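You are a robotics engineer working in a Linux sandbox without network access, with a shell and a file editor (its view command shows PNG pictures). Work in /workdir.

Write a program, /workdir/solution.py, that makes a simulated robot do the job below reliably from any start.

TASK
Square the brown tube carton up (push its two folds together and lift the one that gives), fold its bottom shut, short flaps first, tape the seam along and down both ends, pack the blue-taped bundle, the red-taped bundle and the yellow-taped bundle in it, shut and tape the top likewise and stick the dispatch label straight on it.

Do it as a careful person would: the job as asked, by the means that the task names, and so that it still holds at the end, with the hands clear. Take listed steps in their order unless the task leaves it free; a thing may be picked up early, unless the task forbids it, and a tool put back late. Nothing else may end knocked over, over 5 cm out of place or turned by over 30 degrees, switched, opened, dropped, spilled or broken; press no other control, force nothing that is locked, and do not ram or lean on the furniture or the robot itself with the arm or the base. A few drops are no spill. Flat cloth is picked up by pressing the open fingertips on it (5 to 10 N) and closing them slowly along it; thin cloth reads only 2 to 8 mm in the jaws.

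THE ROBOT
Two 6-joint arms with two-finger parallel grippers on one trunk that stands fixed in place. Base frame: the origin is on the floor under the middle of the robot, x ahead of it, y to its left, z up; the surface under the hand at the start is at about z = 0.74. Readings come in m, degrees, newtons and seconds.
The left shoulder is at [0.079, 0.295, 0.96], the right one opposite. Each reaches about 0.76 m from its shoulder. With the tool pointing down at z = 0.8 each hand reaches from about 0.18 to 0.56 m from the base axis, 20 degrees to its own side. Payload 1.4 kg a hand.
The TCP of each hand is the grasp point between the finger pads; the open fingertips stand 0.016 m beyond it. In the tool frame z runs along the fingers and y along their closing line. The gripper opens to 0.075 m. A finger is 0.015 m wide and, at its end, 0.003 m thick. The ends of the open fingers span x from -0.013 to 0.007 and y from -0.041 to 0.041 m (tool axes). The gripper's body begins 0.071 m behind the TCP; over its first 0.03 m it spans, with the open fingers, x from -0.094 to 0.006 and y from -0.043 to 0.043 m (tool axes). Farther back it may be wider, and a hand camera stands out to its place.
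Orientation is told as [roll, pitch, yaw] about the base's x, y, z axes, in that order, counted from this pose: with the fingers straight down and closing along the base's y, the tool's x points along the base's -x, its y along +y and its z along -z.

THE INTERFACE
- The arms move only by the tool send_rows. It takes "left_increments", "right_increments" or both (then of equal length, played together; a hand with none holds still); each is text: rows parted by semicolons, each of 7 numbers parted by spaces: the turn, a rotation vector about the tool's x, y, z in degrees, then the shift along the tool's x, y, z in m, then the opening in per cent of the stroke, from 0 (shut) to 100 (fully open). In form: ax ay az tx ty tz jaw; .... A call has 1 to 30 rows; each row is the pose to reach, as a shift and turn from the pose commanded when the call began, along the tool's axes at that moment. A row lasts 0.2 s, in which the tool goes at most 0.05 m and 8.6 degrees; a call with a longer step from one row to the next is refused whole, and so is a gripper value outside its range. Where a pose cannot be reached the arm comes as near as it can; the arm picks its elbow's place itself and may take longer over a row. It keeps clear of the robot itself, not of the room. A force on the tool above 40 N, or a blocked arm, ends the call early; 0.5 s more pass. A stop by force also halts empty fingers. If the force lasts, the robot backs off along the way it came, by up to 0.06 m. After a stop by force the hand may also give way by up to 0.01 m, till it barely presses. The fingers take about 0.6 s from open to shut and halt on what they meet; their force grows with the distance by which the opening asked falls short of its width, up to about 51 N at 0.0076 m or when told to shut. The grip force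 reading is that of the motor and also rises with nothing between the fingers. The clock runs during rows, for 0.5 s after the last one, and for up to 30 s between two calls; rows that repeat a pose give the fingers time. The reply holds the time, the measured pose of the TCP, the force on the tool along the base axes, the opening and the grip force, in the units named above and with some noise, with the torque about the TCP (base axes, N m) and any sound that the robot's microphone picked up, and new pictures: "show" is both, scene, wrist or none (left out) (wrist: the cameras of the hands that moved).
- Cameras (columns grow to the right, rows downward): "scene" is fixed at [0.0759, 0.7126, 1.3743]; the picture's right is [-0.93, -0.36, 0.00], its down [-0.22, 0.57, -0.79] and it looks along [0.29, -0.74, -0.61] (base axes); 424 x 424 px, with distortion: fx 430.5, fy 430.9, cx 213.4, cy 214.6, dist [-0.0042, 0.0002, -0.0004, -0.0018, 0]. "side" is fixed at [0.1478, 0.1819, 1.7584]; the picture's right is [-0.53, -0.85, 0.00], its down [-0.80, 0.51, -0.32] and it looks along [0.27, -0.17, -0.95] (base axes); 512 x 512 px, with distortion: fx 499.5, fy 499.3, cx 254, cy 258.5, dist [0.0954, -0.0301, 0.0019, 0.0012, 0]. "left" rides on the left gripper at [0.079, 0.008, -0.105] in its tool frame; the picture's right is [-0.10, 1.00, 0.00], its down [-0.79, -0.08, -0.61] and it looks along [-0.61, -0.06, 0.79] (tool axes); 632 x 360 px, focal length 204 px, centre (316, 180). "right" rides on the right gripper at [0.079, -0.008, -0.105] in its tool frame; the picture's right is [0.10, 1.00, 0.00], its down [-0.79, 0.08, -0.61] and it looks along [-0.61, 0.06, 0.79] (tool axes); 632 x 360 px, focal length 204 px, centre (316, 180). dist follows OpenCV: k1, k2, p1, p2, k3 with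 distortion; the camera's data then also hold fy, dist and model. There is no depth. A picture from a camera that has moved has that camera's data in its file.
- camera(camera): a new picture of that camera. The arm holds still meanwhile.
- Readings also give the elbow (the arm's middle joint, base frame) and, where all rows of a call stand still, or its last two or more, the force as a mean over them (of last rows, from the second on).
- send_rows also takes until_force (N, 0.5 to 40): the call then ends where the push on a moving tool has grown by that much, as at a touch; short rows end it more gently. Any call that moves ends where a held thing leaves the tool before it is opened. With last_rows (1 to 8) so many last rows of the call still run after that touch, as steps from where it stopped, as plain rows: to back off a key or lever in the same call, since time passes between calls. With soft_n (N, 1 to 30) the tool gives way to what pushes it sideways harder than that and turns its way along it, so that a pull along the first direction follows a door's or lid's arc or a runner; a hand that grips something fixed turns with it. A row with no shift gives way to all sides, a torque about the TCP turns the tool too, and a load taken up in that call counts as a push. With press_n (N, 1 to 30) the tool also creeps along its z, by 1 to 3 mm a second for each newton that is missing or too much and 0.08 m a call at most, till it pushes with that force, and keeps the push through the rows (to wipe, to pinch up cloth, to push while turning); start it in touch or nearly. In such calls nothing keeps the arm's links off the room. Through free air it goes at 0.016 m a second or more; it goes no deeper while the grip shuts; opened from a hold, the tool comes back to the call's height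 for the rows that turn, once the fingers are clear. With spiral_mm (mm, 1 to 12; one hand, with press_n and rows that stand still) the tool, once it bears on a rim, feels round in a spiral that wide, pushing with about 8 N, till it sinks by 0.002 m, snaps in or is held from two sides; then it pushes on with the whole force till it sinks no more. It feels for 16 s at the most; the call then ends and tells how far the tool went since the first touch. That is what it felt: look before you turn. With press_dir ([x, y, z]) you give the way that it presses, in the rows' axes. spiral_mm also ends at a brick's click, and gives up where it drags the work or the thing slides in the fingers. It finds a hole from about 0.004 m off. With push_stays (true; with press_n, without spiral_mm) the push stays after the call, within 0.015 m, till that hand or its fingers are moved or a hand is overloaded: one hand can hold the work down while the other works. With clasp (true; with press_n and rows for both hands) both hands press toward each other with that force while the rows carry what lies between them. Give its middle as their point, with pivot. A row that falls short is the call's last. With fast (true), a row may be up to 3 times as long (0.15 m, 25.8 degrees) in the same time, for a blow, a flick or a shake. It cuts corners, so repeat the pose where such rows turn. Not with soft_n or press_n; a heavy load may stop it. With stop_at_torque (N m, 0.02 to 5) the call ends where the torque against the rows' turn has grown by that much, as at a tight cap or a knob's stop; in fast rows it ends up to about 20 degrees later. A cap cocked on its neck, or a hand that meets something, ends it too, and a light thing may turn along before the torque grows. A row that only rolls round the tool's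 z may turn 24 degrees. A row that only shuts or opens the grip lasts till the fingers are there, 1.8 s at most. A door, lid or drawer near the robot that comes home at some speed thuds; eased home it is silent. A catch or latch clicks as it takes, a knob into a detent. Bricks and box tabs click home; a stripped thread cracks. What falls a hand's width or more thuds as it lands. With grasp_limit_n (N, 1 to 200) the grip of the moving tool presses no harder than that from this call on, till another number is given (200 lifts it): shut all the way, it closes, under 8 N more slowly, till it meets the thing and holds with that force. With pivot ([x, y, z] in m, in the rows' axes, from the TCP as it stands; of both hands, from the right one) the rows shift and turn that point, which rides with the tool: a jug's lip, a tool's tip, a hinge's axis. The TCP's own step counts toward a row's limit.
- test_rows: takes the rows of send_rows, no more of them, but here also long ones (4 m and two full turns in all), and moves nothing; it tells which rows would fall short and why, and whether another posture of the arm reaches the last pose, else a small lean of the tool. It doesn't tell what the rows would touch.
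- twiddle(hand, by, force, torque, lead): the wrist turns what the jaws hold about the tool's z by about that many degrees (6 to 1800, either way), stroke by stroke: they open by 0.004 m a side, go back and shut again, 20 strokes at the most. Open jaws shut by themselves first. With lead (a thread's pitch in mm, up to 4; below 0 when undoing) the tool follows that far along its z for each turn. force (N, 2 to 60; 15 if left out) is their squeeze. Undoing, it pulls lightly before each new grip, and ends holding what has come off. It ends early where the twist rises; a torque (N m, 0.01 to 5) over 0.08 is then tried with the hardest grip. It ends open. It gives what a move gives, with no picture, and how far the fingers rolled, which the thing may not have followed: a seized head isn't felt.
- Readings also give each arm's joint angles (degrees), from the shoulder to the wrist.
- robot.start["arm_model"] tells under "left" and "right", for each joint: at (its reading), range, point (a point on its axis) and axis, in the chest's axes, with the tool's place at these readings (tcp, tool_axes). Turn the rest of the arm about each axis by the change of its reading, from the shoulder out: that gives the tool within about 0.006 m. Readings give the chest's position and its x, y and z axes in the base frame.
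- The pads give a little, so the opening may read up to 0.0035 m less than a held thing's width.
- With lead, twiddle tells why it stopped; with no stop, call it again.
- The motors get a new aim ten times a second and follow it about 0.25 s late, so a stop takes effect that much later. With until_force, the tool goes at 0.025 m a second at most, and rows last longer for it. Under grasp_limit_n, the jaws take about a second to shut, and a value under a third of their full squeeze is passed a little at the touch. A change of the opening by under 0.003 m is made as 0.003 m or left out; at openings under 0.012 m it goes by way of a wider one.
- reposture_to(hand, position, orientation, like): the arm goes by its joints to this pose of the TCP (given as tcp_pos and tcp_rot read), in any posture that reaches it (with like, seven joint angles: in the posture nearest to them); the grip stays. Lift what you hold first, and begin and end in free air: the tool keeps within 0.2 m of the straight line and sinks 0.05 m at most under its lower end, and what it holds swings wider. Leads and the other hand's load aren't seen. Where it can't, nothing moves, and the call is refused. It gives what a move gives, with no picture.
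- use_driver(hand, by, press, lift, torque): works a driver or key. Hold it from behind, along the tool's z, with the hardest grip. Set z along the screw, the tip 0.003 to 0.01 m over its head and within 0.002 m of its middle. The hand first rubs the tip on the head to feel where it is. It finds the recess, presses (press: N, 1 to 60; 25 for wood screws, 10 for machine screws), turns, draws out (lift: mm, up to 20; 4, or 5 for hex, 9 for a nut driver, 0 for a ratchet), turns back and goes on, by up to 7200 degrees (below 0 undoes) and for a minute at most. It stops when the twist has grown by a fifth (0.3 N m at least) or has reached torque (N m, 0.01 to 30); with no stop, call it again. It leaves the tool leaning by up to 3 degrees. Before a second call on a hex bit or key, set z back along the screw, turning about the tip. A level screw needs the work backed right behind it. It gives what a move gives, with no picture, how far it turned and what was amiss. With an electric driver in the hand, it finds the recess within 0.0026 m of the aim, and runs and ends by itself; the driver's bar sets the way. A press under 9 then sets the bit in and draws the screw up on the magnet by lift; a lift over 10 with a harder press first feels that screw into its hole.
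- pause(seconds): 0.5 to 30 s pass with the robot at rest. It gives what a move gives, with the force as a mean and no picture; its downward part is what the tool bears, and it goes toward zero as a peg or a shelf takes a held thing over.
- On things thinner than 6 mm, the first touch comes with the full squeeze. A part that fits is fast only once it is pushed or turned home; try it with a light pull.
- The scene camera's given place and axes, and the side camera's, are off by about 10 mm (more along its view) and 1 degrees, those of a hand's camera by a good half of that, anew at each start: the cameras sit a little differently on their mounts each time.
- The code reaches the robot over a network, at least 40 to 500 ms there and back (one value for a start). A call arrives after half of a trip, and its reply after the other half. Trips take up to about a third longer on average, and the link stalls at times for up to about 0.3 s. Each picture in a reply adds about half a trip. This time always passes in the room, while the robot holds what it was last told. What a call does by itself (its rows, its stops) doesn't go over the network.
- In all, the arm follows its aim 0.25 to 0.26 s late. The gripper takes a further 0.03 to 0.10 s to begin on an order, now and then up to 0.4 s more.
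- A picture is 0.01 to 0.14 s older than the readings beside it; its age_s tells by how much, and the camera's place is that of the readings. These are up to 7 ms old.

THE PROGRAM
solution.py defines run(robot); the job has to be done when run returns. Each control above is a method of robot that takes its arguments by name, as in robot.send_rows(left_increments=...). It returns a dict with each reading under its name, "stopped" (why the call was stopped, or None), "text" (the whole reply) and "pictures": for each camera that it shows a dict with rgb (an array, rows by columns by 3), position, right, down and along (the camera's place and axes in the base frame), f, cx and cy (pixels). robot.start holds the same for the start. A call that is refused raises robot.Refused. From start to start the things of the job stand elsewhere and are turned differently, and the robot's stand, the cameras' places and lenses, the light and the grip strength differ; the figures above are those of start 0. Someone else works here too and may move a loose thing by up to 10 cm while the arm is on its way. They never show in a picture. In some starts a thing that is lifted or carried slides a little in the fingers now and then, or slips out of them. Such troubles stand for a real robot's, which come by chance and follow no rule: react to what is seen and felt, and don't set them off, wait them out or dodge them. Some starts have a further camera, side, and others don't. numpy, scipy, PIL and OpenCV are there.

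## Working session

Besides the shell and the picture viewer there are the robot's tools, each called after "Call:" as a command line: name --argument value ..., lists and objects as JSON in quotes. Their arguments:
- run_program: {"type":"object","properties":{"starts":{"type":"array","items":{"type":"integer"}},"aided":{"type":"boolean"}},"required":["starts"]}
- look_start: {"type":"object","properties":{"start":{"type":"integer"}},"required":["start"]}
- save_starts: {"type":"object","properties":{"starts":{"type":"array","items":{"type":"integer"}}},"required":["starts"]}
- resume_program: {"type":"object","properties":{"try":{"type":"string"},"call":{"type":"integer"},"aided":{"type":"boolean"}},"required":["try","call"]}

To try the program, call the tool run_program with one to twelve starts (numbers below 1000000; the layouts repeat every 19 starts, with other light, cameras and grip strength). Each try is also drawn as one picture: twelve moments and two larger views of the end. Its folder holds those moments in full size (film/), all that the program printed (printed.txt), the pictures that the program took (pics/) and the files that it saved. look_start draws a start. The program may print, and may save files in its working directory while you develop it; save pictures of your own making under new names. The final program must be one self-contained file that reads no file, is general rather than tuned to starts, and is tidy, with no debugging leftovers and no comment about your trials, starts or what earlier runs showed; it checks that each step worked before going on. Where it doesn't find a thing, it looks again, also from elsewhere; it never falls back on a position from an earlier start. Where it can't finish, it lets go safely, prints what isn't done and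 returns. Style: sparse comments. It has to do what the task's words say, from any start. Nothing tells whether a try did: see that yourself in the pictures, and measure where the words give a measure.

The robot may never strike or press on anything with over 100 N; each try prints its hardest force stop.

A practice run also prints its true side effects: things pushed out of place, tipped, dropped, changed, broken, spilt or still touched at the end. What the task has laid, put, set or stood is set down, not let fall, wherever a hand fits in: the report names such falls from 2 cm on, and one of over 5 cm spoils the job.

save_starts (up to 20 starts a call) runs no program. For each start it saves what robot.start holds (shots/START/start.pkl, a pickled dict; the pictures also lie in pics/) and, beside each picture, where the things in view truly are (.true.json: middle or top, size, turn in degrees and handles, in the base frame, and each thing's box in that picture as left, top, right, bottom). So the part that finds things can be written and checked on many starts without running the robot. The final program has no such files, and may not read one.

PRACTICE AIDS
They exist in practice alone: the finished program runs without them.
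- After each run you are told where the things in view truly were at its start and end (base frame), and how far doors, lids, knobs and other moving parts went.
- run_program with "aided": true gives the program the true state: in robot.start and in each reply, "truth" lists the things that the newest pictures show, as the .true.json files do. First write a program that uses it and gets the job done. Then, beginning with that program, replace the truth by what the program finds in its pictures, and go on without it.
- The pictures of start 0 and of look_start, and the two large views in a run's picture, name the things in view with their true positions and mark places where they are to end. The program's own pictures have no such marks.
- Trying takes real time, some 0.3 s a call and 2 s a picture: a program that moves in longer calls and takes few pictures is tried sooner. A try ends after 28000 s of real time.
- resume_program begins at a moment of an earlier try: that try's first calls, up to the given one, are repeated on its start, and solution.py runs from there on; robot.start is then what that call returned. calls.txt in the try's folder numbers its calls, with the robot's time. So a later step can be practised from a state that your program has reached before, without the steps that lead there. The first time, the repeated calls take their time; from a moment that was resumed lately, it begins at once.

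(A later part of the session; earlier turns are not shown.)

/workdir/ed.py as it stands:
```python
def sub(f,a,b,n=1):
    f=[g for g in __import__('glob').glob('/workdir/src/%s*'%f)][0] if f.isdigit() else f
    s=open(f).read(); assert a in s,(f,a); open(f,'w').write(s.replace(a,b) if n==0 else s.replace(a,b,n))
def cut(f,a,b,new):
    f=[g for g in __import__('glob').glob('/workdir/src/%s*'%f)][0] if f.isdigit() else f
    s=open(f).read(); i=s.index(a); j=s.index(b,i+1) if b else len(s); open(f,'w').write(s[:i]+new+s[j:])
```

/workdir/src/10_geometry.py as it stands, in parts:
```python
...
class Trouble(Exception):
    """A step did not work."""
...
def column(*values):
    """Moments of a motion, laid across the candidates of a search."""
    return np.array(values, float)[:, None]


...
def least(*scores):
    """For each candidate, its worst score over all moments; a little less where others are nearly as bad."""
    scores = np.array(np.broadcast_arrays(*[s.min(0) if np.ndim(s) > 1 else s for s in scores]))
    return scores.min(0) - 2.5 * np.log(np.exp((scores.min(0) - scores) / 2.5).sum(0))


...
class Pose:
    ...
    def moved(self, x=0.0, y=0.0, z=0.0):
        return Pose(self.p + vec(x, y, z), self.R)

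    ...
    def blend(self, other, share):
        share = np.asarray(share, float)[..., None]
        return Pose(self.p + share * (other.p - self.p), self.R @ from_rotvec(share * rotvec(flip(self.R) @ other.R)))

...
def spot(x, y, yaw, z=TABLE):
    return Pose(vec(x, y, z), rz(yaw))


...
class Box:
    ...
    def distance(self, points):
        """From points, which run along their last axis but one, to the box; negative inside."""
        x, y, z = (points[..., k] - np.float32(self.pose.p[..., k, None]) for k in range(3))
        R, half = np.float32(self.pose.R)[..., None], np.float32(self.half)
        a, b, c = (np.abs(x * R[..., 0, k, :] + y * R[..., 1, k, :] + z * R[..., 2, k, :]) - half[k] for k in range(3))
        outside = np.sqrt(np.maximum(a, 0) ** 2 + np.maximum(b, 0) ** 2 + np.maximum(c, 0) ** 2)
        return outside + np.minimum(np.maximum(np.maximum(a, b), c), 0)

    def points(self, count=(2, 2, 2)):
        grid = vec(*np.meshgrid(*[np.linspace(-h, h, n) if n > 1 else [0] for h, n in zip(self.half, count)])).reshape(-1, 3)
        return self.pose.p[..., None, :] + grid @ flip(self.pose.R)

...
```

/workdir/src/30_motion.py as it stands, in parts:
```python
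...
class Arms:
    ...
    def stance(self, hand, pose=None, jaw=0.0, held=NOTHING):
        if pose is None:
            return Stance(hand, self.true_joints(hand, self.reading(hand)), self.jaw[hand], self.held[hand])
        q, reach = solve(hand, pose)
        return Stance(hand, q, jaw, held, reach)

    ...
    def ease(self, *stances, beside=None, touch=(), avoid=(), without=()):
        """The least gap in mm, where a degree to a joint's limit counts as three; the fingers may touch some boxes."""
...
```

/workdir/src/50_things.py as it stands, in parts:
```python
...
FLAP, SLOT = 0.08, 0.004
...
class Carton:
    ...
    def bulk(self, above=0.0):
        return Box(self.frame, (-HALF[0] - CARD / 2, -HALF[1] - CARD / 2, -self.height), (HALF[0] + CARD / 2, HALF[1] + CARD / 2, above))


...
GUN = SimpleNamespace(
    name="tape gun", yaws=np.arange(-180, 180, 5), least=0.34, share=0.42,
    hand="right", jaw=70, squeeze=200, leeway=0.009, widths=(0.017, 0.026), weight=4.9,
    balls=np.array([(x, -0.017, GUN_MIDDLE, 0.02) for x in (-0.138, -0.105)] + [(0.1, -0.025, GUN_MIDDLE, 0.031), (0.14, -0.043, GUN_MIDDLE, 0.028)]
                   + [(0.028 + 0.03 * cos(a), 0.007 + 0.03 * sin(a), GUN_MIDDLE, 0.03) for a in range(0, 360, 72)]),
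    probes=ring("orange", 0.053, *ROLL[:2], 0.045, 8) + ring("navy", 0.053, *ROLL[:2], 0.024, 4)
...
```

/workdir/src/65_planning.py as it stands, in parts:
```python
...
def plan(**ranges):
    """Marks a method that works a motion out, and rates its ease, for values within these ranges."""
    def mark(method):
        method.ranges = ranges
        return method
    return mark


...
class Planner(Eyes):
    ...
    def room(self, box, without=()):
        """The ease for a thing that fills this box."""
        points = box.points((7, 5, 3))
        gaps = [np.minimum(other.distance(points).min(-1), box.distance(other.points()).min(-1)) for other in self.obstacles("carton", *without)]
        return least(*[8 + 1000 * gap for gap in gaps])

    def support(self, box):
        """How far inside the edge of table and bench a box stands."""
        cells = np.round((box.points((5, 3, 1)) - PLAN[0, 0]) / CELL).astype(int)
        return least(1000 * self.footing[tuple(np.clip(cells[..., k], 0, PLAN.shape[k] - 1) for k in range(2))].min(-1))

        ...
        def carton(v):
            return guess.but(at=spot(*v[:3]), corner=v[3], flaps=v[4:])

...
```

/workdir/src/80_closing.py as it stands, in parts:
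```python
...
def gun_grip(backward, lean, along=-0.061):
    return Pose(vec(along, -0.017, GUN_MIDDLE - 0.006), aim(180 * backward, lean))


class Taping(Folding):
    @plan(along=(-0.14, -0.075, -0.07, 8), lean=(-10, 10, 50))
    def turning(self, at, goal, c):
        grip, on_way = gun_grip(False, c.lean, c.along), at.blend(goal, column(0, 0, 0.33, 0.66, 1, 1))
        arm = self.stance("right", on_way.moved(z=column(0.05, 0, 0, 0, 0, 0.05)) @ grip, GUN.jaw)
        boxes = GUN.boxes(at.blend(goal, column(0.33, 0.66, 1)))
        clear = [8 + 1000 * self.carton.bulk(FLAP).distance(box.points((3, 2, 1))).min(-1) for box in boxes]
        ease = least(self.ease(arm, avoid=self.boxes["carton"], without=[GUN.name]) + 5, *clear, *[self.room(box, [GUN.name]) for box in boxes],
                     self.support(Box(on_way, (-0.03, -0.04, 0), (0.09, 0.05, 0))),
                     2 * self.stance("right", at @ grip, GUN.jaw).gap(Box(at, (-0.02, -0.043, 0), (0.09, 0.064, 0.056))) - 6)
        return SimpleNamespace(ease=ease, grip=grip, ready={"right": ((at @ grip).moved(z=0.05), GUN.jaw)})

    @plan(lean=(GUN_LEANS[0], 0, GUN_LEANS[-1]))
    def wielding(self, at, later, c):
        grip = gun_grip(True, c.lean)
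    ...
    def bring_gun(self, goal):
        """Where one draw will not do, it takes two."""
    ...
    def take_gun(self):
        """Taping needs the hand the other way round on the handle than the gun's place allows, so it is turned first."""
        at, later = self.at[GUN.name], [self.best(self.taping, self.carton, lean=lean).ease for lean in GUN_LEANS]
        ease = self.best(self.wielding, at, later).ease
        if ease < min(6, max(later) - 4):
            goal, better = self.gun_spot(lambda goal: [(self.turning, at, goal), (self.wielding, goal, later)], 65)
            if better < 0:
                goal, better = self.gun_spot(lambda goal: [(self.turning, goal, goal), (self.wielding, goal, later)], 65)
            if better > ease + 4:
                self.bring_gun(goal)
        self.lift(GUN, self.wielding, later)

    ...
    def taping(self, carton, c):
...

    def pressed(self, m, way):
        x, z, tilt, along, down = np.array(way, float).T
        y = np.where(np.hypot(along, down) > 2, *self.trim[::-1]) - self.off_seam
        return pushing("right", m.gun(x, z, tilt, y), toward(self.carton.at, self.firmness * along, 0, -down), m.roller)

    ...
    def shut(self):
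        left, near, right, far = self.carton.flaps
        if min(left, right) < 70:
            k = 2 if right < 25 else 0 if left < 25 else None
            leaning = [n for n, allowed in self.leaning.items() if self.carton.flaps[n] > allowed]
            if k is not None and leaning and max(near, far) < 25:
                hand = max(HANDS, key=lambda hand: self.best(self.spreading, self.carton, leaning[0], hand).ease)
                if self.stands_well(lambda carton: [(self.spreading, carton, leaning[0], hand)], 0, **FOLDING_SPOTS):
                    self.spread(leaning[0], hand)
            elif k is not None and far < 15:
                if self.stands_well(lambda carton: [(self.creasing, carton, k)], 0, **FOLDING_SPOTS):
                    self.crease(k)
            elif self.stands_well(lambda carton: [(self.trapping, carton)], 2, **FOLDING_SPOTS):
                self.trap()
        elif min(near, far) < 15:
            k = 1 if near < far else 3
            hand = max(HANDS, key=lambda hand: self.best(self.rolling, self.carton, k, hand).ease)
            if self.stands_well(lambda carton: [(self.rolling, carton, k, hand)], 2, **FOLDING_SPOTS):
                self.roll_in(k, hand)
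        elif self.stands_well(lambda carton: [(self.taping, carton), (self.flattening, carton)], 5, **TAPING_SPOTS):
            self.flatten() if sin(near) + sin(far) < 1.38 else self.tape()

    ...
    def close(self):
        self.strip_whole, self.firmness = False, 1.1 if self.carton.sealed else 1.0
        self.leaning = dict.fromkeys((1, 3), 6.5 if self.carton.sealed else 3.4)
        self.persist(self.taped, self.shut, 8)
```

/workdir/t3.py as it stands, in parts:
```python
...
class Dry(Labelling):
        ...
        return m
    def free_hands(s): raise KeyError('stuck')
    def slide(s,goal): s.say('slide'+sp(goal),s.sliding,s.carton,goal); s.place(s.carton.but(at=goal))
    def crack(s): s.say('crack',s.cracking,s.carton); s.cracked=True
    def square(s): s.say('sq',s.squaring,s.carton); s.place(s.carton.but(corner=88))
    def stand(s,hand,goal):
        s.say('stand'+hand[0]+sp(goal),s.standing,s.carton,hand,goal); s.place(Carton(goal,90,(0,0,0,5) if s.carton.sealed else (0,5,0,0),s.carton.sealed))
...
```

```bash
cd /workdir && cat dry.py | head -80; cat src/30_motion.py
```

```text
"""offline: plans only, truth layouts"""
from lib import *
from lay import layout
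GUNS={0:(0.343,-0.448,5),3:(0.772,-0.074,50),10:(0.343,-0.498,5),11:(0.736,-0.109,50),12:(0.343,-0.598,5),14:(0.343,-0.478,5),15:(0.493,-0.498,5),16:(0.493,-0.498,5),17:(0.393,-0.498,5)}
def world(k,cls):
    job=cls(Fake(start_of(k))); T={n:list(v.values())[0] for n,v in layout(k).items()}
    g=T.get('blue tape gun'); g=(*g['centre'][:2],g['yaw']) if g else GUNS[k]; job.note(GUN,g); F=spot(g[0],g[1],g[2]-5)
    for b in BUNDLES: t=T[b.name.replace(' ','-taped ')]; job.note(b,(*t['centre'][:2],t['yaw']+90))
    t=T['dispatch label']; job.note(LABEL,(*t['centre'][:2],t['yaw']+90))
    t=T.get('leaflet'); L=spot(*t['centre'][:2],t['yaw']+90) if t and t['centre'][0]>0.3 else F.along(0.32,0.5); L=L.along(-0.096); job.note(LEAFLET,(*L.p[:2],L.yaw))
    job.table=Box(F,(-0.21,-0.23,-1),(0.42,0.82,1)); job.boxes['walls']=[Box(F,(0.4,-2,-1),(1,2,1)),Box(F,(-2,-2,-1),(2,-0.21,1))]
    cells=PLAN+UP*TABLE; m=np.uint8((job.table.distance(cells)<0.005)|(Box(F,(-0.6,0.82,-1),(0.42,1.4,1)).distance(cells)<0.005)&(PLAN[...,0]>0.19))
    job.footing=CELL*(cv2.distanceTransform(m,cv2.DIST_L2,3)-cv2.distanceTransform(1-m,cv2.DIST_L2,3))
    t=T['brown tube carton']; job.place(Lying(spot(*t['centre'][:2],t['yaw']),2)); return job
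def cs(c): return ' '.join('%s=%.3g'%(k,v) for k,v in vars(c).items() if k!='ease')
def sp(P): return '(%.2f %.2f %.0f)'%(*P.p[:2],P.yaw)
def parked(job,out):
    for b in sorted(BUNDLES,key=lambda b:-norm(job.at[b.name].p-job.carton.at.p)):
        m=job.best(job.taking,job.at[b.name],b); goal=job.parking_place(b,m.grip)
        if goal: job.note(b,(*goal.p[:2],goal.yaw)); out.append('%s %.0f l%.0f>%s'%(b.name[0],m.ease,m.c.lean,sp(goal)))
        else: out.append('%s stays %s'%(b.name[0],[int(np.min(x)) for x in job.parking(job.at[b.name],b,m.grip)]))
PARAMS=0
def why(job,method,*given,c=None,below=15):
    """names the low scores of a plan"""
    c=c or job.best(method,*given).c; found=[]; n=[0]; cls=type(job)
    def add(name,s):
        s=np.ravel(s)
        if s.min()<below: found.append('%d:%s@%d=%.0f'%(n[0],name,s.argmin(),s.min()))
    def ball(s,b,first=0):
        d=b.distance(s.centres[...,first:-3,:])-s.radii[first:-3]; return first+d.reshape(-1,d.shape[-1]).min(0).argmin()
    def ease(*st,beside=None,touch=(),avoid=(),without=()):
        n[0]+=1
        for o in (*st[1:],beside):
            if o: add('apart',st[0].apart(o))
        for s in st:
            h=s.hand[0].upper(); q=s.q-job.offset[s.hand]; lim=np.minimum(q-LOW,HIGH-q)
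            add(h+'q%d'%(1+lim.reshape(-1,6).min(0).argmin()),5+3*lim.min(-1)); add(h+'reach',4+1500*s.reach)
            for name,g in job.boxes.items():
                if name not in ('carton',*without):
                    for i,b in enumerate(g): add('%s.%d-%s%d'%(h,ball(s,b),name.split()[0],i),s.gap(b))
            for i,b in enumerate(avoid): add('%s.%d-avoid%d'%(h,ball(s,b),i),s.gap(b))
            for i,b in enumerate((TABLE_TOP,*touch)): add('%s.%d-%s'%(h,ball(s,b,FINGERS),'touch%d'%(i-1) if i else 'table'),s.gap(b,FINGERS))
        return cls.ease(job,*st,beside=beside,touch=touch,avoid=avoid,without=without)
    def room(box,without=()):
        n[0]+=1; keep=job.boxes
        for name,g in keep.items():
            if name not in ('carton',*without): job.boxes={name:g}; add('room-'+name.split()[0],cls.room(job,box))
        job.boxes=keep; return cls.room(job,box,without)
    def support(box): add('support',15+cls.support(job,box)); return cls.support(job,box)
    job.ease,job.room,job.support=ease,room,support
    try: m=method(*given,c)
    finally: del job.ease,job.room,job.support
    return '%s %.0f %s%s'%(method.__name__,np.min(m.ease),'[%s] '%cs(c) if PARAMS else '',' '.join(sorted(found,key=lambda f:float(f.split('=')[1]))[:4]))
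def resumed(run,call,cls=None):
    """the job as it stood at a checkpoint"""
    k=int(run.split('start')[1]); job=(cls or Labelling)(Fake(start_of(k%19))); job.__dict__.update(load('runs/%s/ck_%d.pkl'%(run,call)))
    job.reply=dict(job.reply)
    for h in HANDS: job.reply[h+'_tcp_pos']=job.told[h].p; job.reply[h+'_tcp_rot']=Rotation.from_matrix(job.told[h].R@DOWN.T).as_euler('xyz',degrees=True)
    return job
def views_of(job,path):
    out=[]
    for d in load(path):
        v=object.__new__(View); v.__dict__.update(d); out.append(job.develop(v))
    return out


# ---------------------------------------------------------------- motion

class Arms:
    """Moves the arms in true coordinates: the joints' offsets are taken off orders and put on readings."""

    def __init__(self, robot):
        self.robot, self.reply = robot, robot.start
        self.offset = {hand: np.zeros(6) for hand in HANDS}
        self.told = {hand: self.reading(hand) for hand in HANDS}
        self.jaw = {hand: min(100.0, 100 * self.width(hand) / STROKE) for hand in HANDS}
        self.held = {hand: NOTHING for hand in HANDS}
        self.load = {hand: (0.0, TIP) for hand in HANDS}
        self.adrift, self.sounds, self.beyond = set(HANDS), [], MOST_BEYOND
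        self.boxes = {"trunk": TRUNK}

    def reading(self, hand):
        R = Rotation.from_euler("xyz", self.reply[hand + "_tcp_rot"], degrees=True).as_matrix()
        return Pose(self.reply[hand + "_tcp_pos"], R @ DOWN)

    def width(self, hand):
        return self.reply[hand + "_width"]

    def true_joints(self, hand, pose):
        q = solve(hand, pose)[0] + self.offset[hand]
        return q + sag(hand, q)

    def hold(self, hand, grip=Pose(), balls=NOTHING, weight=0.0):
        """Notes what the hand carries: the tool's pose and some balls, both in the thing's axes."""
        self.held[hand] = np.column_stack([grip.inv() @ balls[:, :3], balls[:, 3]])
        self.load[hand] = (weight, grip.inv() @ vec(0, 0, 0.025))

    def give(self, hand, q):
        weight, middle = self.load[hand]
        return act(levers(hand, q, middle), weight * UP) / STIFFNESS

    def orders(self, hand, path):
        """What to command for a path; each joint is aimed a little beyond its goal, to make up for its friction."""
        before, lag = self.true_joints(hand, self.reading(hand)), 0.0
        for q in [solve(hand, pose)[0] for part in path for pose in part.listed()]:
            before, lag = q, np.clip(lag + 6 * (q - before), -1, 1)
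            yield tool_at(hand, np.clip(q + lag * FRICTION_LAG + self.give(hand, q) - sag(hand, q) - self.offset[hand], LOW + 0.5, HIGH - 0.5))

    def tool(self, hand):
        return tool_at(hand, self.true_joints(hand, self.reading(hand)))

    def aimed_joints(self, hand):
        q = self.true_joints(hand, self.told[hand])
        return q - self.give(hand, q)

    def aimed(self, hand):
        return tool_at(hand, self.aimed_joints(hand))

    def felt(self, hand, point=TIP):
        """The force with which that point of the tool pushes, from how far the joints give."""
        q = self.true_joints(hand, self.reading(hand))
        give = (self.aimed_joints(hand) - q) / LAG_SPREAD
        return np.linalg.lstsq(levers(hand, q, point) / (STIFFNESS * LAG_SPREAD)[:, None], give, rcond=None)[0]

    def stance(self, hand, pose=None, jaw=0.0, held=NOTHING):
        if pose is None:
            return Stance(hand, self.true_joints(hand, self.reading(hand)), self.jaw[hand], self.held[hand])
        q, reach = solve(hand, pose)
        return Stance(hand, q, jaw, held, reach)

    def obstacles(self, *without):
        return [box for name, group in self.boxes.items() if name not in without for box in group]

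    def ease(self, *stances, beside=None, touch=(), avoid=(), without=()):
        """The least gap in mm, where a degree to a joint's limit counts as three; the fingers may touch some boxes."""
        boxes = self.obstacles("carton", *without)
        scores = [stances[0].apart(other) for other in (*stances[1:], beside) if other]
        for s in stances:
            q = s.q - self.offset[s.hand]
            scores += [5 + 3 * np.minimum(q - LOW, HIGH - q).min(-1), 4 + 1500 * s.reach]
            scores += [s.gap(box) for box in (*boxes, *avoid)] + [s.gap(box, FINGERS) for box in (TABLE_TOP, *touch)]
        return least(*scores)

    def send(self, rows, again=2, **options):
        count = len(next(iter(rows.values())))
        for first in range(0, count, 30):
            parts, texts = {hand: todo[first:first + 30] for hand, todo in rows.items()}, {}
            for hand, part in parts.items():
                steps = self.told[hand].inv() @ stacked([pose for pose, _ in part])
                texts[hand + "_increments"] = ";".join("%.3f %.3f %.3f %.5f %.5f %.5f %.1f" % (*turn, *shift, jaw)
                                                       for turn, shift, (_, jaw) in zip(rotvec(steps.R), steps.p, part))
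            self.reply = self.robot.send_rows(**texts, **options)
            self.sounds += re.findall(r"\w+", "".join(re.findall("heard:(.*)", self.reply["text"])))
            for hand, part in parts.items():
                self.told[hand], self.jaw[hand] = part[-1]
            if self.reply["stopped"] or "out of reach" in self.reply["text"]:
                self.told.update({hand: self.reading(hand) for hand in rows})
                self.adrift.update(HANDS)
                stop = re.search(r"row (\d+) \((\w+) hand\): the (force|held thing)", self.reply["stopped"] or "")
                if again and stop and (stop[2] not in rows if stop[3] == "force" else self.jaw[stop[2]] > 20):
                    return self.carry_on({hand: todo[first + int(stop[1]) - 1:] for hand, todo in rows.items()}, again - 1, **options)
                raise Trouble("a move was cut short (%s)" % (self.reply["stopped"] or "out of reach"))

    def carry_on(self, rows, again, **options):
        """A jolt on a hand that holds something down, or card that slips from open fingers, relaxes both arms; they take their orders up again."""
        orders = {hand: [rows[hand][0][0] if hand in rows else self.told[hand]] for hand in HANDS}
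        self.told = {hand: self.reading(hand) for hand in HANDS}
        self.send(self.rows(orders, 0.06, 20), again)
        self.send(rows, again, **options)

    def rows(self, orders, speed, turn, jaw=None):
        paths, rows = {hand: [self.told[hand], *path] for hand, path in orders.items()}, {hand: [] for hand in orders}
        for k in range(1, max(map(len, paths.values()))):
            legs = {hand: (path[min(k, len(path)) - 1], path[min(k, len(path) - 1)]) for hand, path in paths.items()}
            far, turned = np.max([a.gap(b) for a, b in legs.values()], 0)
            count = max(1, math.ceil(5 * max(far / speed, turned / turn)))
            for hand, (a, b) in legs.items():
                opening = (jaw or {}).get(hand, self.jaw[hand])
                rows[hand] += [(pose, opening) for pose in a.blend(b, np.arange(1, count + 1) / count).listed()]
        return rows

    def move(self, speed=0.1, turn=30.0, jaw=None, **paths):
        """The hands pass their poses in step."""
        self.send(self.rows({hand: self.orders(hand, path if isinstance(path, list) else [path]) for hand, path in paths.items()}, speed, turn, jaw))

    def grip(self, hand, jaw, force=200):
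        if jaw != self.jaw[hand]:
            self.send({hand: [(self.told[hand], jaw)]}, grasp_limit_n=force)

    def exact(self, tolerance=0.0012, speed=0.05, **poses):
        """Brings the tools closely to their poses in free air."""
        for _ in range(3):
            if poses:
                self.move(speed, **poses)
            poses = {hand: pose for hand, pose in poses.items() if (np.abs(self.tool(hand).p - pose.p) > tolerance).any()}

    def feel_table(self, **poses):
        """Presses fingertips lightly on the table. Gives for each hand how much higher than reckoned it meets it."""
        self.move(0.05, **{hand: [pose.moved(z=0.008), pushing(hand, pose, -3 * UP)] for hand, pose in poses.items()})
        errors = {hand: (self.tool(hand) @ TIP - pose @ TIP)[2] for hand, pose in poses.items()}
        return {hand: error if -0.007 < error < 0.014 else 0.0 for hand, error in errors.items()}

    def bear_down(self, hand, most, beside=None, slant=0.0):
        """Presses where the fingers stand, as hard as the soft arm can without counting as blocked or as about to meet the robot.

        The robot judges both by the commanded poses; beside is the other hand's path meanwhile."""
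        def commanded(hand, path):
            return stacked(list(self.orders(hand, [path])))

        pushes = pushing(hand, self.tool(hand), np.arange(3, most + 0.1, 0.5)[:, None] * (slant - UP))
        orders = commanded(hand, pushes)
        arm = self.stance(hand, Pose(orders.p[:, None], orders.R[:, None]), self.jaw[hand])
        gaps = [arm.gap(box) for box in TRUNK] + ([arm.apart(self.stance(OTHER[hand], commanded(OTHER[hand], beside), 30))] if beside else [])
        allowed = (np.transpose(self.reading(hand).gap(orders)) < self.beyond).all(1) & (np.hstack(gaps).min(1) > 2)
        try:
            self.move(0.08, **{hand: pushes.listed()[max(0, np.cumprod(allowed).sum() - 1)]})
        except Trouble:
            self.beyond = 0.92 * self.beyond
            raise

    def settle(self, *hands):
        """After a stop the commanded pose is known only roughly; an absolute order settles it."""
        for hand in hands:
            self.told[hand] = self.reading(hand)
            try:
                self.reply = self.robot.reposture_to(hand=hand, position=list(self.reply[hand + "_tcp_pos"]),
                                                     orientation=list(self.reply[hand + "_tcp_rot"]),
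                                                     like=list(self.reply[hand + "_joint angles"]))
                self.adrift.discard(hand)
            except self.robot.Refused:
                pass

    def go(self, hand, goal, speed=0.24, without=()):
        """Travels to a pose round whatever is in the way."""
        if hand in self.adrift:
            self.settle(hand)
        other = self.stance(OTHER[hand])
        boxes = [TABLE_TOP, *self.obstacles(*without)]

        def clearance(q):
            s, read = Stance(hand, q, self.jaw[hand], self.held[hand]), q - self.offset[hand]
            return np.min([6 * np.minimum(read - LOW, HIGH - read).min(-1), s.apart(other)] + [s.gap(box) for box in boxes], 0)

        for gap in (25, 12, 4):
            way = route(clearance, self.stance(hand).q, solve(hand, goal)[0], gap)
            if way:
                break
        else:
            raise Trouble("no way for the %s hand" % hand)
        poses, speed = [], min(speed, 0.15) if self.load[hand][0] else speed
        for a, b in zip(way, way[1:]):
            fine = np.linspace(a, b, 21)
            far, turned = 20 * np.max(tool_at(hand, fine[:-1]).gap(tool_at(hand, fine[1:])), 1)
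            count = max(1, math.ceil(max(far / 0.19, turned / 33) / speed))
            poses += [tool_at(hand, np.linspace(a, b, count + 1)[1:]), tool_at(hand, b)]
        self.move(0.245, 42, **{hand: poses[:-1]})
```

```bash
cd /workdir && cat src/10_geometry.py | sed -n 1,200p
```

```text
"""Squares a tube carton up, tapes its bottom, packs three bundles, tapes its top and labels it."""
import math
import re
from types import SimpleNamespace

import cv2
import numpy as np
from scipy.spatial.transform import Rotation


class Trouble(Exception):
    """A step did not work."""


# ---------------------------------------------------------------- geometry (metres and degrees; all of it takes arrays)

UP = np.array([0.0, 0.0, 1.0])
TABLE = 0.74


def vec(*parts):
    return np.stack(np.broadcast_arrays(*parts), -1).astype(float)


def column(*values):
    """Moments of a motion, laid across the candidates of a search."""
    return np.array(values, float)[:, None]


def norm(v):
    return np.linalg.norm(v, axis=-1)


def unit(v):
    return v / (norm(v)[..., None] + 1e-12)


def sin(deg):
    return np.sin(np.radians(deg))


def cos(deg):
    return np.cos(np.radians(deg))


def wrap(deg, period=360.0):
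    return (deg + period / 2) % period - period / 2


def heading(v):
    return np.degrees(np.arctan2(v[..., 1], v[..., 0]))


def least(*scores):
    """For each candidate, its worst score over all moments; a little less where others are nearly as bad."""
    scores = np.array(np.broadcast_arrays(*[s.min(0) if np.ndim(s) > 1 else s for s in scores]))
    return scores.min(0) - 2.5 * np.log(np.exp((scores.min(0) - scores) / 2.5).sum(0))


def spin(axis, deg):
    R = np.zeros(np.shape(deg) + (3, 3))
    i, j = (axis + 1) % 3, (axis + 2) % 3
    R[..., axis, axis] = 1
    R[..., i, i] = R[..., j, j] = cos(deg)
    R[..., j, i] = sin(deg)
    R[..., i, j] = -R[..., j, i]
    return R


def rx(deg):
    return spin(0, deg)


def ry(deg):
    return spin(1, deg)


def rz(deg):
    return spin(2, deg)


def act(R, v):
    v = np.asarray(v, float)
    return v @ R.T if R.ndim == 2 else np.einsum("...ij,...j->...i", R, v)


def flip(R):
    return np.swapaxes(R, -1, -2)


def rotvec(R):
    return Rotation.from_matrix(np.array(R).reshape(-1, 3, 3)).as_rotvec(degrees=True).reshape(R.shape[:-1])


def from_rotvec(v):
    return Rotation.from_rotvec(np.array(v, float).reshape(-1, 3), degrees=True).as_matrix().reshape(np.shape(v) + (3,))


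class Pose:
    def __init__(self, p=(0, 0, 0), R=np.eye(3)):
        self.p, self.R = np.asarray(p, float), np.asarray(R, float)

    def __matmul__(self, other):
        if isinstance(other, Pose):
            return Pose(self @ other.p, self.R @ other.R)
        return act(self.R, other) + self.p

    def listed(self):
        shape = np.broadcast_shapes(self.p.shape[:-1], self.R.shape[:-2])
        places = np.broadcast_to(self.p, shape + (3,)).reshape(-1, 3)
        return [Pose(p, R) for p, R in zip(places, np.broadcast_to(self.R, shape + (3, 3)).reshape(-1, 3, 3))]

    def inv(self):
        return Pose(-act(flip(self.R), self.p), flip(self.R))

    def moved(self, x=0.0, y=0.0, z=0.0):
        return Pose(self.p + vec(x, y, z), self.R)

    def along(self, x=0.0, y=0.0, z=0.0):
        return Pose(self @ vec(x, y, z), self.R)

    def turned(self, R):
        return Pose(self.p, self.R @ R)

    def blend(self, other, share):
        share = np.asarray(share, float)[..., None]
        return Pose(self.p + share * (other.p - self.p), self.R @ from_rotvec(share * rotvec(flip(self.R) @ other.R)))

    def gap(self, other):
        return norm(other.p - self.p), norm(rotvec(flip(self.R) @ other.R))

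    @property
    def yaw(self):
        return heading(self.R[..., 0])


def spot(x, y, yaw, z=TABLE):
    return Pose(vec(x, y, z), rz(yaw))


def stacked(poses):
    return Pose([pose.p for pose in poses], [pose.R for pose in poses])


def nudge(values):
    return Pose(values[:3], from_rotvec(values[3:6]))


class Box:
    def __init__(self, pose, low, high):
        self.pose, self.half = pose.along(*np.add(low, high) / 2), np.subtract(high, low) / 2

    def distance(self, points):
        """From points, which run along their last axis but one, to the box; negative inside."""
        x, y, z = (points[..., k] - np.float32(self.pose.p[..., k, None]) for k in range(3))
        R, half = np.float32(self.pose.R)[..., None], np.float32(self.half)
        a, b, c = (np.abs(x * R[..., 0, k, :] + y * R[..., 1, k, :] + z * R[..., 2, k, :]) - half[k] for k in range(3))
        outside = np.sqrt(np.maximum(a, 0) ** 2 + np.maximum(b, 0) ** 2 + np.maximum(c, 0) ** 2)
        return outside + np.minimum(np.maximum(np.maximum(a, b), c), 0)

    def points(self, count=(2, 2, 2)):
        grid = vec(*np.meshgrid(*[np.linspace(-h, h, n) if n > 1 else [0] for h, n in zip(self.half, count)])).reshape(-1, 3)
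        return self.pose.p[..., None, :] + grid @ flip(self.pose.R)

    def hit(self, origin, rays):
        """How far each ray gets before it enters the box."""
        start, rays = self.pose.inv() @ origin, rays @ self.pose.R + 1e-9
        a, b = (-self.half - start) / rays, (self.half - start) / rays
        near, far = np.minimum(a, b).max(-1), np.maximum(a, b).min(-1)
        return np.where((near < far) & (near > 0), near, np.inf)


def spans(ranges):
    """A range is (low, wished, high[, weight]) or a fixed value. Gives the free ones' columns, and a way to name values."""
    free = {name: (*r, 4.0)[:4] for name, r in ranges.items() if isinstance(r, tuple)}
    return *np.array(list(free.values()), float).T, lambda values: SimpleNamespace(**{**ranges, **dict(zip(free, values))})


def search(score, enough=25.0, effort=1, **ranges):
    """Values whose scores are all good and that stay near the wished ones."""
    low, wished, high, weight, named = spans(ranges)
    rng = np.random.default_rng(1)
    count = 40 * len(low) * effort
    trials = np.vstack([np.clip(wished, low, high), rng.uniform(low, high, (2 * count, len(low)))])
    kept = np.zeros((0, len(low) + 2))
    for step in range(5 + 2 * effort):
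        scores = np.array([np.broadcast_to(part, len(trials)) for part in score(named(trials.T))])
        worth = np.where(scores > 0, -enough * np.expm1(-2 * np.abs(scores) / enough), 3 * scores).sum(0)
        worth -= (2 * (trials - wished) / (high - low + 1e-9)) ** 2 @ weight
        kept = np.vstack([kept, np.column_stack([trials, scores.min(0), worth])])
        kept = kept[np.argsort(-kept[:, -1])[:count // 10]]
        a, b, c = kept[rng.integers(len(kept), size=(3, count)), :-2]
        noise = rng.normal(size=a.shape) * (high - low) * 0.12 * 0.7 ** step
        trials = np.clip(a + 0.5 * (b - c) + noise * (rng.random(a.shape) < 0.5), low, high)
    best = named(kept[0, :-2])
    best.ease = kept[0, -2]
    return best
```

```bash
cd /workdir && cp -r src old/src_142 && cat > e1.py <<'EOF'
from ed import *
cut('80','''        boxes = GUN.boxes(at.blend(goal, column(0.33, 0.66, 1)))''','''                     2 * self.stance("right", at @ grip''','''        ease = least(self.ease(arm, avoid=self.boxes["carton"], without=[GUN.name]) + 5, self.gun_room(self.carton, at.blend(goal, column(0.33, 0.66, 1))),
''')
sub('80','''class Taping(Folding):
''','''class Taping(Folding):
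    def gun_room(self, carton, at):
        boxes = GUN.boxes(at)
        clear = [8 + 1000 * carton.bulk(FLAP).distance(box.points((3, 2, 1))).min(-1) for box in boxes]
        return least(*clear, *[self.room(box, [GUN.name]) for box in boxes], self.support(Box(at, (-0.03, -0.04, 0), (0.09, 0.05, 0))))

''')
sub('80','''    def pressed(self, m, way):''','''    @plan(x=(0.3, 0.55, 0.75, 0), y=(-0.55, -0.25, 0.0, 0), yaw=(30, 65, 100, 0), **taping.ranges)
    def cramped_taping(self, carton, c):
        """Taping, together with a spot beside the carton from which to take the gun up."""
        at = spot(c.x, c.y, c.yaw)
        arm = self.stance("right", at.moved(z=column(0.08, 0)) @ gun_grip(True, c.lean), GUN.jaw)
        return SimpleNamespace(ease=least(self.taping(carton, c).ease, self.ease(arm, avoid=carton.boxes(), without=[GUN.name]), self.gun_room(carton, at)))

    def pressed(self, m, way):''')
sub('80','''            if better > ease + 4:
                self.bring_gun(goal)''','''            if max(ease, better) < 0 and not self.cramped:
                self.cramped = True
                raise Trouble("the carton leaves no room for the gun")
            if better > ease + 4:
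                self.bring_gun(goal)''')
sub('80','''[(self.taping, carton), (self.flattening, carton)], 5''','''[(self.cramped_taping if self.cramped else self.taping, carton), (self.flattening, carton)], 5''')
sub('80','''self.strip_whole, self.firmness = False, 1.1 if''','''self.strip_whole, self.cramped, self.firmness = False, False, 1.1 if''')
sub('t3.py','''    def free_hands(s): raise KeyError('stuck')''','''    n=0
    def free_hands(s):
        s.n+=1; s.out.append('TROUBLE(%d) 0'%s.n)
        if s.n>2: raise KeyError('stuck')
    def locate(s,*a): pass''')
EOF
python3 e1.py && LOW=2 SHORT=1 timeout 560 python3 t3.py 3 0 | head -c 5000
```

```text
3: slide(0.48 0.12 -79) 21 standr(0.40 0.14 117) 6 trap 5 haul3l(0.54 -0.01 153) 23 TROUBLE(1) 0 haul3l(0.43 0.11 169) 16 gun(0.59 -0.10 74) 9 slide(0.47 0.10 176) 1 {sliding 1 2:support@0=1 1:Rreach@4=10 2:room-tape@0=13 1:apart@4=15} standr(0.45 0.12 101) 2 haul3l(0.46 0.11 170) 8 gun(0.77 -0.07 50) 10 148s
0: slide(0.32 0.13 -90) 44 standr(0.40 0.01 98) 23 haul3l(0.39 -0.04 145) 14 gun(0.32 -0.43 48) 48 slide(0.35 -0.04 180) 27 standr(0.41 0.03 91) 42 haul3l(0.40 -0.04 145) 11 lift 1 {wielding 1 } tape 1 {taping 1 2:R.33-trunk1@3=1 2:apart@3=13 1:apart@3=14 1:R.24-label0@0=14} gun(0.34 -0.45 5) 48 132s
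```

```bash
cd /workdir && python3 go.py 'ALL'
```

```text
(no output)
```

Call:
run_program --starts '[60,57,65,55,58,59,66,67,68,69,70,71]' --aided true

```text
start 60: the program ran to its end; ended at 1484 s after 810 calls; force stops 0; side effects: none; picture: runs/142_start60/film.png
truly, at the start (base frame, m): brown tube carton middle [0.482, 0.205, 0.742], turned -42.0 degrees; blue-taped bundle middle [0.378, 0.347, 0.758], turned -43.0 degrees; brown tube carton inside top [0.452, 0.172, 0.823], turned -42.0 degrees; red-taped bundle middle [0.323, 0.437, 0.758], turned -38.0 degrees; yellow-taped bundle middle [0.235, 0.526, 0.758], turned -31.0 degrees; dispatch label middle [0.759, 0.217, 0.815], turned -45.0 degrees; brown tube carton left bottom flap middle [0.393, 0.168, 0.748], turned to 0.0 degrees (shut 90.0, open 0.0); brown tube carton front bottom flap middle [0.42, 0.138, 0.742], turned to 0.0 degrees (shut 90.0, open 0.0); brown tube carton back bottom flap middle [0.538, 0.03, 0.751], turned to 0.0 degrees (shut 90.0, open 0.0); brown tube carton left wall middle [0.452, 0.232, 0.748], turned to 2.0 degrees (shut 90.0, open 0.0); brown tube carton left top flap middle [0.511, 0.297, 0.748], turned to 0.0 degrees (shut 90.0, open 0.0); brown tube carton back wall middle [0.6, 0.097, 0.751], turned to 178.0 degrees (shut 90.0, open 0.0); brown tube carton front top flap middle [0.543, 0.273, 0.742], turned to 0.0 degrees (shut 90.0, open 0.0)
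truly, at the end (base frame, m): brown tube carton middle [0.4, 0.015, 0.871], turned -19.0 degrees; blue-taped bundle middle [0.365, 0.367, 0.758], turned -43.0 degrees; brown tube carton inside top [0.427, 0.092, 0.916], turned -19.0 degrees; red-taped bundle middle [0.315, 0.744, 0.758], turned 79.0 degrees; yellow-taped bundle middle [0.235, 0.526, 0.758], turned -31.0 degrees; dispatch label middle [0.759, 0.217, 0.815], turned -45.0 degrees; brown tube carton left bottom flap middle [0.351, 0.119, 0.918], turned to 90.0 degrees (shut 90.0, open 0.0); brown tube carton front bottom flap middle [0.414, 0.053, 0.922], turned to 90.2 degrees (shut 90.0, open 0.0); brown tube carton back bottom flap middle [0.441, 0.131, 0.922], turned to 90.3 degrees (shut 90.0, open 0.0); brown tube carton left wall middle [0.312, 0.132, 0.871], turned to 89.9 degrees (shut 90.0, open 0.0); brown tube carton right bottom flap middle [0.504, 0.065, 0.918], turned to 90.0 degrees (shut 90.0, open 0.0); brown tube carton back wall middle [0.454, 0.169, 0.871], turned to 90.1 degrees (shut 90.0, open 0.0); brown tube carton right wall middle [0.542, 0.052, 0.871], turned to 89.9 degrees (shut 90.0, open 0.0); brown tube carton left top flap middle [0.313, 0.132, 0.784], turned to 0.6 degrees (shut 90.0, open 0.0); brown tube carton front top flap middle [0.4, 0.014, 0.78], turned to -0.7 degrees (shut 90.0, open 0.0); brown tube carton back top flap middle [0.453, 0.166, 0.78], turned to 5.4 degrees (shut 90.0, open 0.0)
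truly, parts that move: brown tube carton left bottom flap turns from 90 (shut) to 0 (open) degrees: 0 at the start, -1.5 to 99.4 on the way, 90 at the end; brown tube carton front bottom flap turns from 90 (shut) to 0 (open) degrees: 0 at the start, -12.2 to 90.3 on the way, 90.2 at the end; brown tube carton back bottom flap turns from 90 (shut) to 0 (open) degrees: 0 at the start, -7 to 90.3 on the way, 90.3 at the end; brown tube carton left wall turns from 90 (shut) to 0 (open) degrees: 2 at the start, 2 to 122.3 on the way, 89.9 at the end; brown tube carton left top flap turns from 90 (shut) to 0 (open) degrees: 0 at the start, -0.3 to 2.3 on the way, 0.6 at the end; brown tube carton back wall turns from 90 (shut) to 0 (open) degrees: 178 at the start, 57.7 to 178 on the way, 90.1 at the end; brown tube carton front top flap turns from 90 (shut) to 0 (open) degrees: 0 at the start, -3.9 to 11.5 on the way, -0.7 at the end; brown tube carton back top flap turns from 90 (shut) to 0 (open) degrees: 0 at the start, -4.2 to 7.1 on the way, 5.4 at the end
TROUBLE turn_over there is no room for the arms

start 57: the program ran to its end; ended at 601 s after 226 calls; force stops 0; side effects: none; picture: runs/142_start57/film.png
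truly, at the start (base frame, m): brown tube carton middle [0.345, -0.054, 0.742], turned -101.0 degrees; blue-taped bundle middle [0.341, 0.131, 0.758], turned -95.0 degrees; brown tube carton inside top [0.301, -0.046, 0.823], turned -101.0 degrees; red-taped bundle middle [0.407, 0.256, 0.758], turned -101.0 degrees; yellow-taped bundle middle [0.415, 0.342, 0.758], turned 91.0 degrees; dispatch label middle [0.518, -0.234, 0.815], turned -88.0 degrees; brown tube carton left wall middle [0.352, -0.015, 0.748], turned to 2.0 degrees (shut 90.0, open 0.0); brown tube carton front bottom flap middle [0.255, -0.037, 0.742], turned to 0.0 degrees (shut 90.0, open 0.0); brown tube carton left bottom flap middle [0.267, 0.002, 0.748], turned to 0.0 degrees (shut 90.0, open 0.0); brown tube carton back wall middle [0.315, -0.211, 0.751], turned to 178.0 degrees (shut 90.0, open 0.0); brown tube carton front top flap middle [0.434, -0.071, 0.742], turned to 0.0 degrees (shut 90.0, open 0.0); brown tube carton left top flap middle [0.438, -0.031, 0.748], turned to 0.0 degrees (shut 90.0, open 0.0); brown tube carton back bottom flap middle [0.225, -0.194, 0.751], turned to 0.0 degrees (shut 90.0, open 0.0); brown tube carton back top flap middle [0.404, -0.228, 0.751], turned to 0.0 degrees (shut 90.0, open 0.0); label feeder middle [0.544, -0.233, 0.777], turned -88.0 degrees; leaflet middle [0.652, 0.084, 0.873], turned -92.0 degrees
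truly, at the end (base frame, m): brown tube carton middle [0.303, 0.219, 0.742], turned -90.0 degrees; blue-taped bundle middle [0.254, 0.577, 0.758], turned 24.0 degrees; red-taped bundle middle [0.323, 0.628, 0.758], turned 24.0 degrees; yellow-taped bundle middle [0.388, 0.684, 0.758], turned 23.0 degrees; dispatch label middle [0.518, -0.234, 0.815], turned -88.0 degrees; brown tube carton back bottom flap middle [0.212, 0.197, 0.904], turned to 0.0 degrees (shut 90.0, open 0.0); brown tube carton right bottom flap middle [0.215, 0.087, 0.822], turned to 0.1 degrees (shut 90.0, open 0.0); brown tube carton back wall middle [0.303, 0.197, 0.904], turned to 97.9 degrees (shut 90.0, open 0.0); brown tube carton right wall middle [0.302, 0.086, 0.823], turned to 82.1 degrees (shut 90.0, open 0.0); brown tube carton front bottom flap middle [0.212, 0.219, 0.742], turned to 0.6 degrees (shut 90.0, open 0.0); brown tube carton left bottom flap middle [0.216, 0.33, 0.823], turned to -0.0 degrees (shut 90.0, open 0.0); brown tube carton left wall middle [0.304, 0.33, 0.823], turned to 82.1 degrees (shut 90.0, open 0.0); brown tube carton left top flap middle [0.391, 0.329, 0.823], turned to 1.2 degrees (shut 90.0, open 0.0); brown tube carton back top flap middle [0.394, 0.197, 0.904], turned to -0.5 degrees (shut 90.0, open 0.0); brown tube carton right top flap middle [0.39, 0.086, 0.823], turned to 0.9 degrees (shut 90.0, open 0.0); brown tube carton front top flap middle [0.394, 0.218, 0.742], turned to 0.0 degrees (shut 90.0, open 0.0)
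truly, parts that move: brown tube carton left wall turns from 90 (shut) to 0 (open) degrees: 2 at the start, 2 to 121.5 on the way, 82.1 at the end; brown tube carton front bottom flap turns from 90 (shut) to 0 (open) degrees: 0 at the start, 0 to 0.6 on the way, 0.6 at the end; brown tube carton left bottom flap turns from 90 (shut) to 0 (open) degrees: 0 at the start, 0 to 0 on the way, -0 at the end; brown tube carton back wall turns from 90 (shut) to 0 (open) degrees: 178 at the start, 58.5 to 178 on the way, 97.9 at the end; brown tube carton front top flap turns from 90 (shut) to 0 (open) degrees: 0 at the start, -1.2 to 0.1 on the way, 0 at the end; brown tube carton left top flap turns from 90 (shut) to 0 (open) degrees: 0 at the start, 0 to 2.4 on the way, 1.2 at the end; brown tube carton back bottom flap turns from 90 (shut) to 0 (open) degrees: 0 at the start, 0 to 0 on the way, 0 at the end; brown tube carton back top flap turns from 90 (shut) to 0 (open) degrees: 0 at the start, -0.6 to 0 on the way, -0.5 at the end
TROUBLE stand_up a move was cut short (out of reach)

start 65: the program ran to its end; ended at 1370 s after 818 calls; force stops 0; side effects: none; picture: runs/142_start65/film.png
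truly, at the start (base frame, m): brown tube carton middle [0.302, 0.018, 0.742], turned -69.0 degrees; blue-taped bundle middle [0.514, 0.014, 0.758], turned 179.0 degrees; brown tube carton inside top [0.26, 0.001, 0.823], turned -69.0 degrees; red-taped bundle middle [0.318, 0.242, 0.758], turned -58.0 degrees; yellow-taped bundle middle [0.358, 0.367, 0.758], turned -95.0 degrees; dispatch label middle [0.572, -0.189, 0.815], turned -111.0 degrees; brown tube carton front bottom flap middle [0.217, -0.016, 0.742], turned to 0.0 degrees (shut 90.0, open 0.0); brown tube carton back bottom flap middle [0.275, -0.165, 0.751], turned to 0.0 degrees (shut 90.0, open 0.0); brown tube carton left bottom flap middle [0.206, 0.023, 0.748], turned to 0.0 degrees (shut 90.0, open 0.0); brown tube carton back wall middle [0.36, -0.131, 0.751], turned to 178.0 degrees (shut 90.0, open 0.0); brown tube carton left wall middle [0.287, 0.055, 0.748], turned to 2.0 degrees (shut 90.0, open 0.0); brown tube carton left top flap middle [0.369, 0.087, 0.748], turned to 0.0 degrees (shut 90.0, open 0.0); brown tube carton front top flap middle [0.387, 0.051, 0.742], turned to 0.0 degrees (shut 90.0, open 0.0); brown tube carton back top flap middle [0.445, -0.098, 0.751], turned to 0.0 degrees (shut 90.0, open 0.0); blue tape gun middle [0.344, -0.398, 0.769], turned 5.0 degrees; leaflet middle [0.674, 0.11, 0.873], turned -90.0 degrees
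truly, at the end (base frame, m): brown tube carton middle [0.38, -0.083, 0.792], turned 150.0 degrees; dispatch label middle [0.398, -0.037, 0.845], turned -119.0 degrees; blue tape gun middle [0.342, -0.397, 0.769], turned 5.0 degrees; brown tube carton right wall middle [0.315, 0.049, 0.792], turned to 89.9 degrees (shut 90.0, open 0.0); brown tube carton right top flap middle [0.351, 0.028, 0.839], turned to 89.8 degrees (shut 90.0, open 0.0); brown tube carton front top flap middle [0.401, -0.048, 0.843], turned to 90.1 degrees (shut 90.0, open 0.0); brown tube carton back top flap middle [0.442, 0.024, 0.843], turned to 90.1 degrees (shut 90.0, open 0.0); brown tube carton back wall middle [0.462, 0.059, 0.792], turned to 90.1 degrees (shut 90.0, open 0.0); brown tube carton left top flap middle [0.491, -0.052, 0.839], turned to 89.8 degrees (shut 90.0, open 0.0)
truly, parts that move: brown tube carton front bottom flap turns from 90 (shut) to 0 (open) degrees: 0 at the start, -0.6 to 90.3 on the way, 90 at the end; brown tube carton back bottom flap turns from 90 (shut) to 0 (open) degrees: 0 at the start, -10.7 to 90.3 on the way, 90 at the end; brown tube carton left bottom flap turns from 90 (shut) to 0 (open) degrees: 0 at the start, 0 to 130.4 on the way, 89.7 at the end; brown tube carton back wall turns from 90 (shut) to 0 (open) degrees: 178 at the start, 60 to 178 on the way, 90.1 at the end; brown tube carton left wall turns from 90 (shut) to 0 (open) degrees: 2 at the start, 2 to 120 on the way, 89.9 at the end; brown tube carton left top flap turns from 90 (shut) to 0 (open) degrees: 0 at the start, -2.4 to 101.8 on the way, 89.8 at the end; brown tube carton front top flap turns from 90 (shut) to 0 (open) degrees: 0 at the start, -14.9 to 90.3 on the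 way, 90.1 at the end; brown tube carton back top flap turns from 90 (shut) to 0 (open) degrees: 0 at the start, -14.3 to 90.3 on the way, 90.1 at the end

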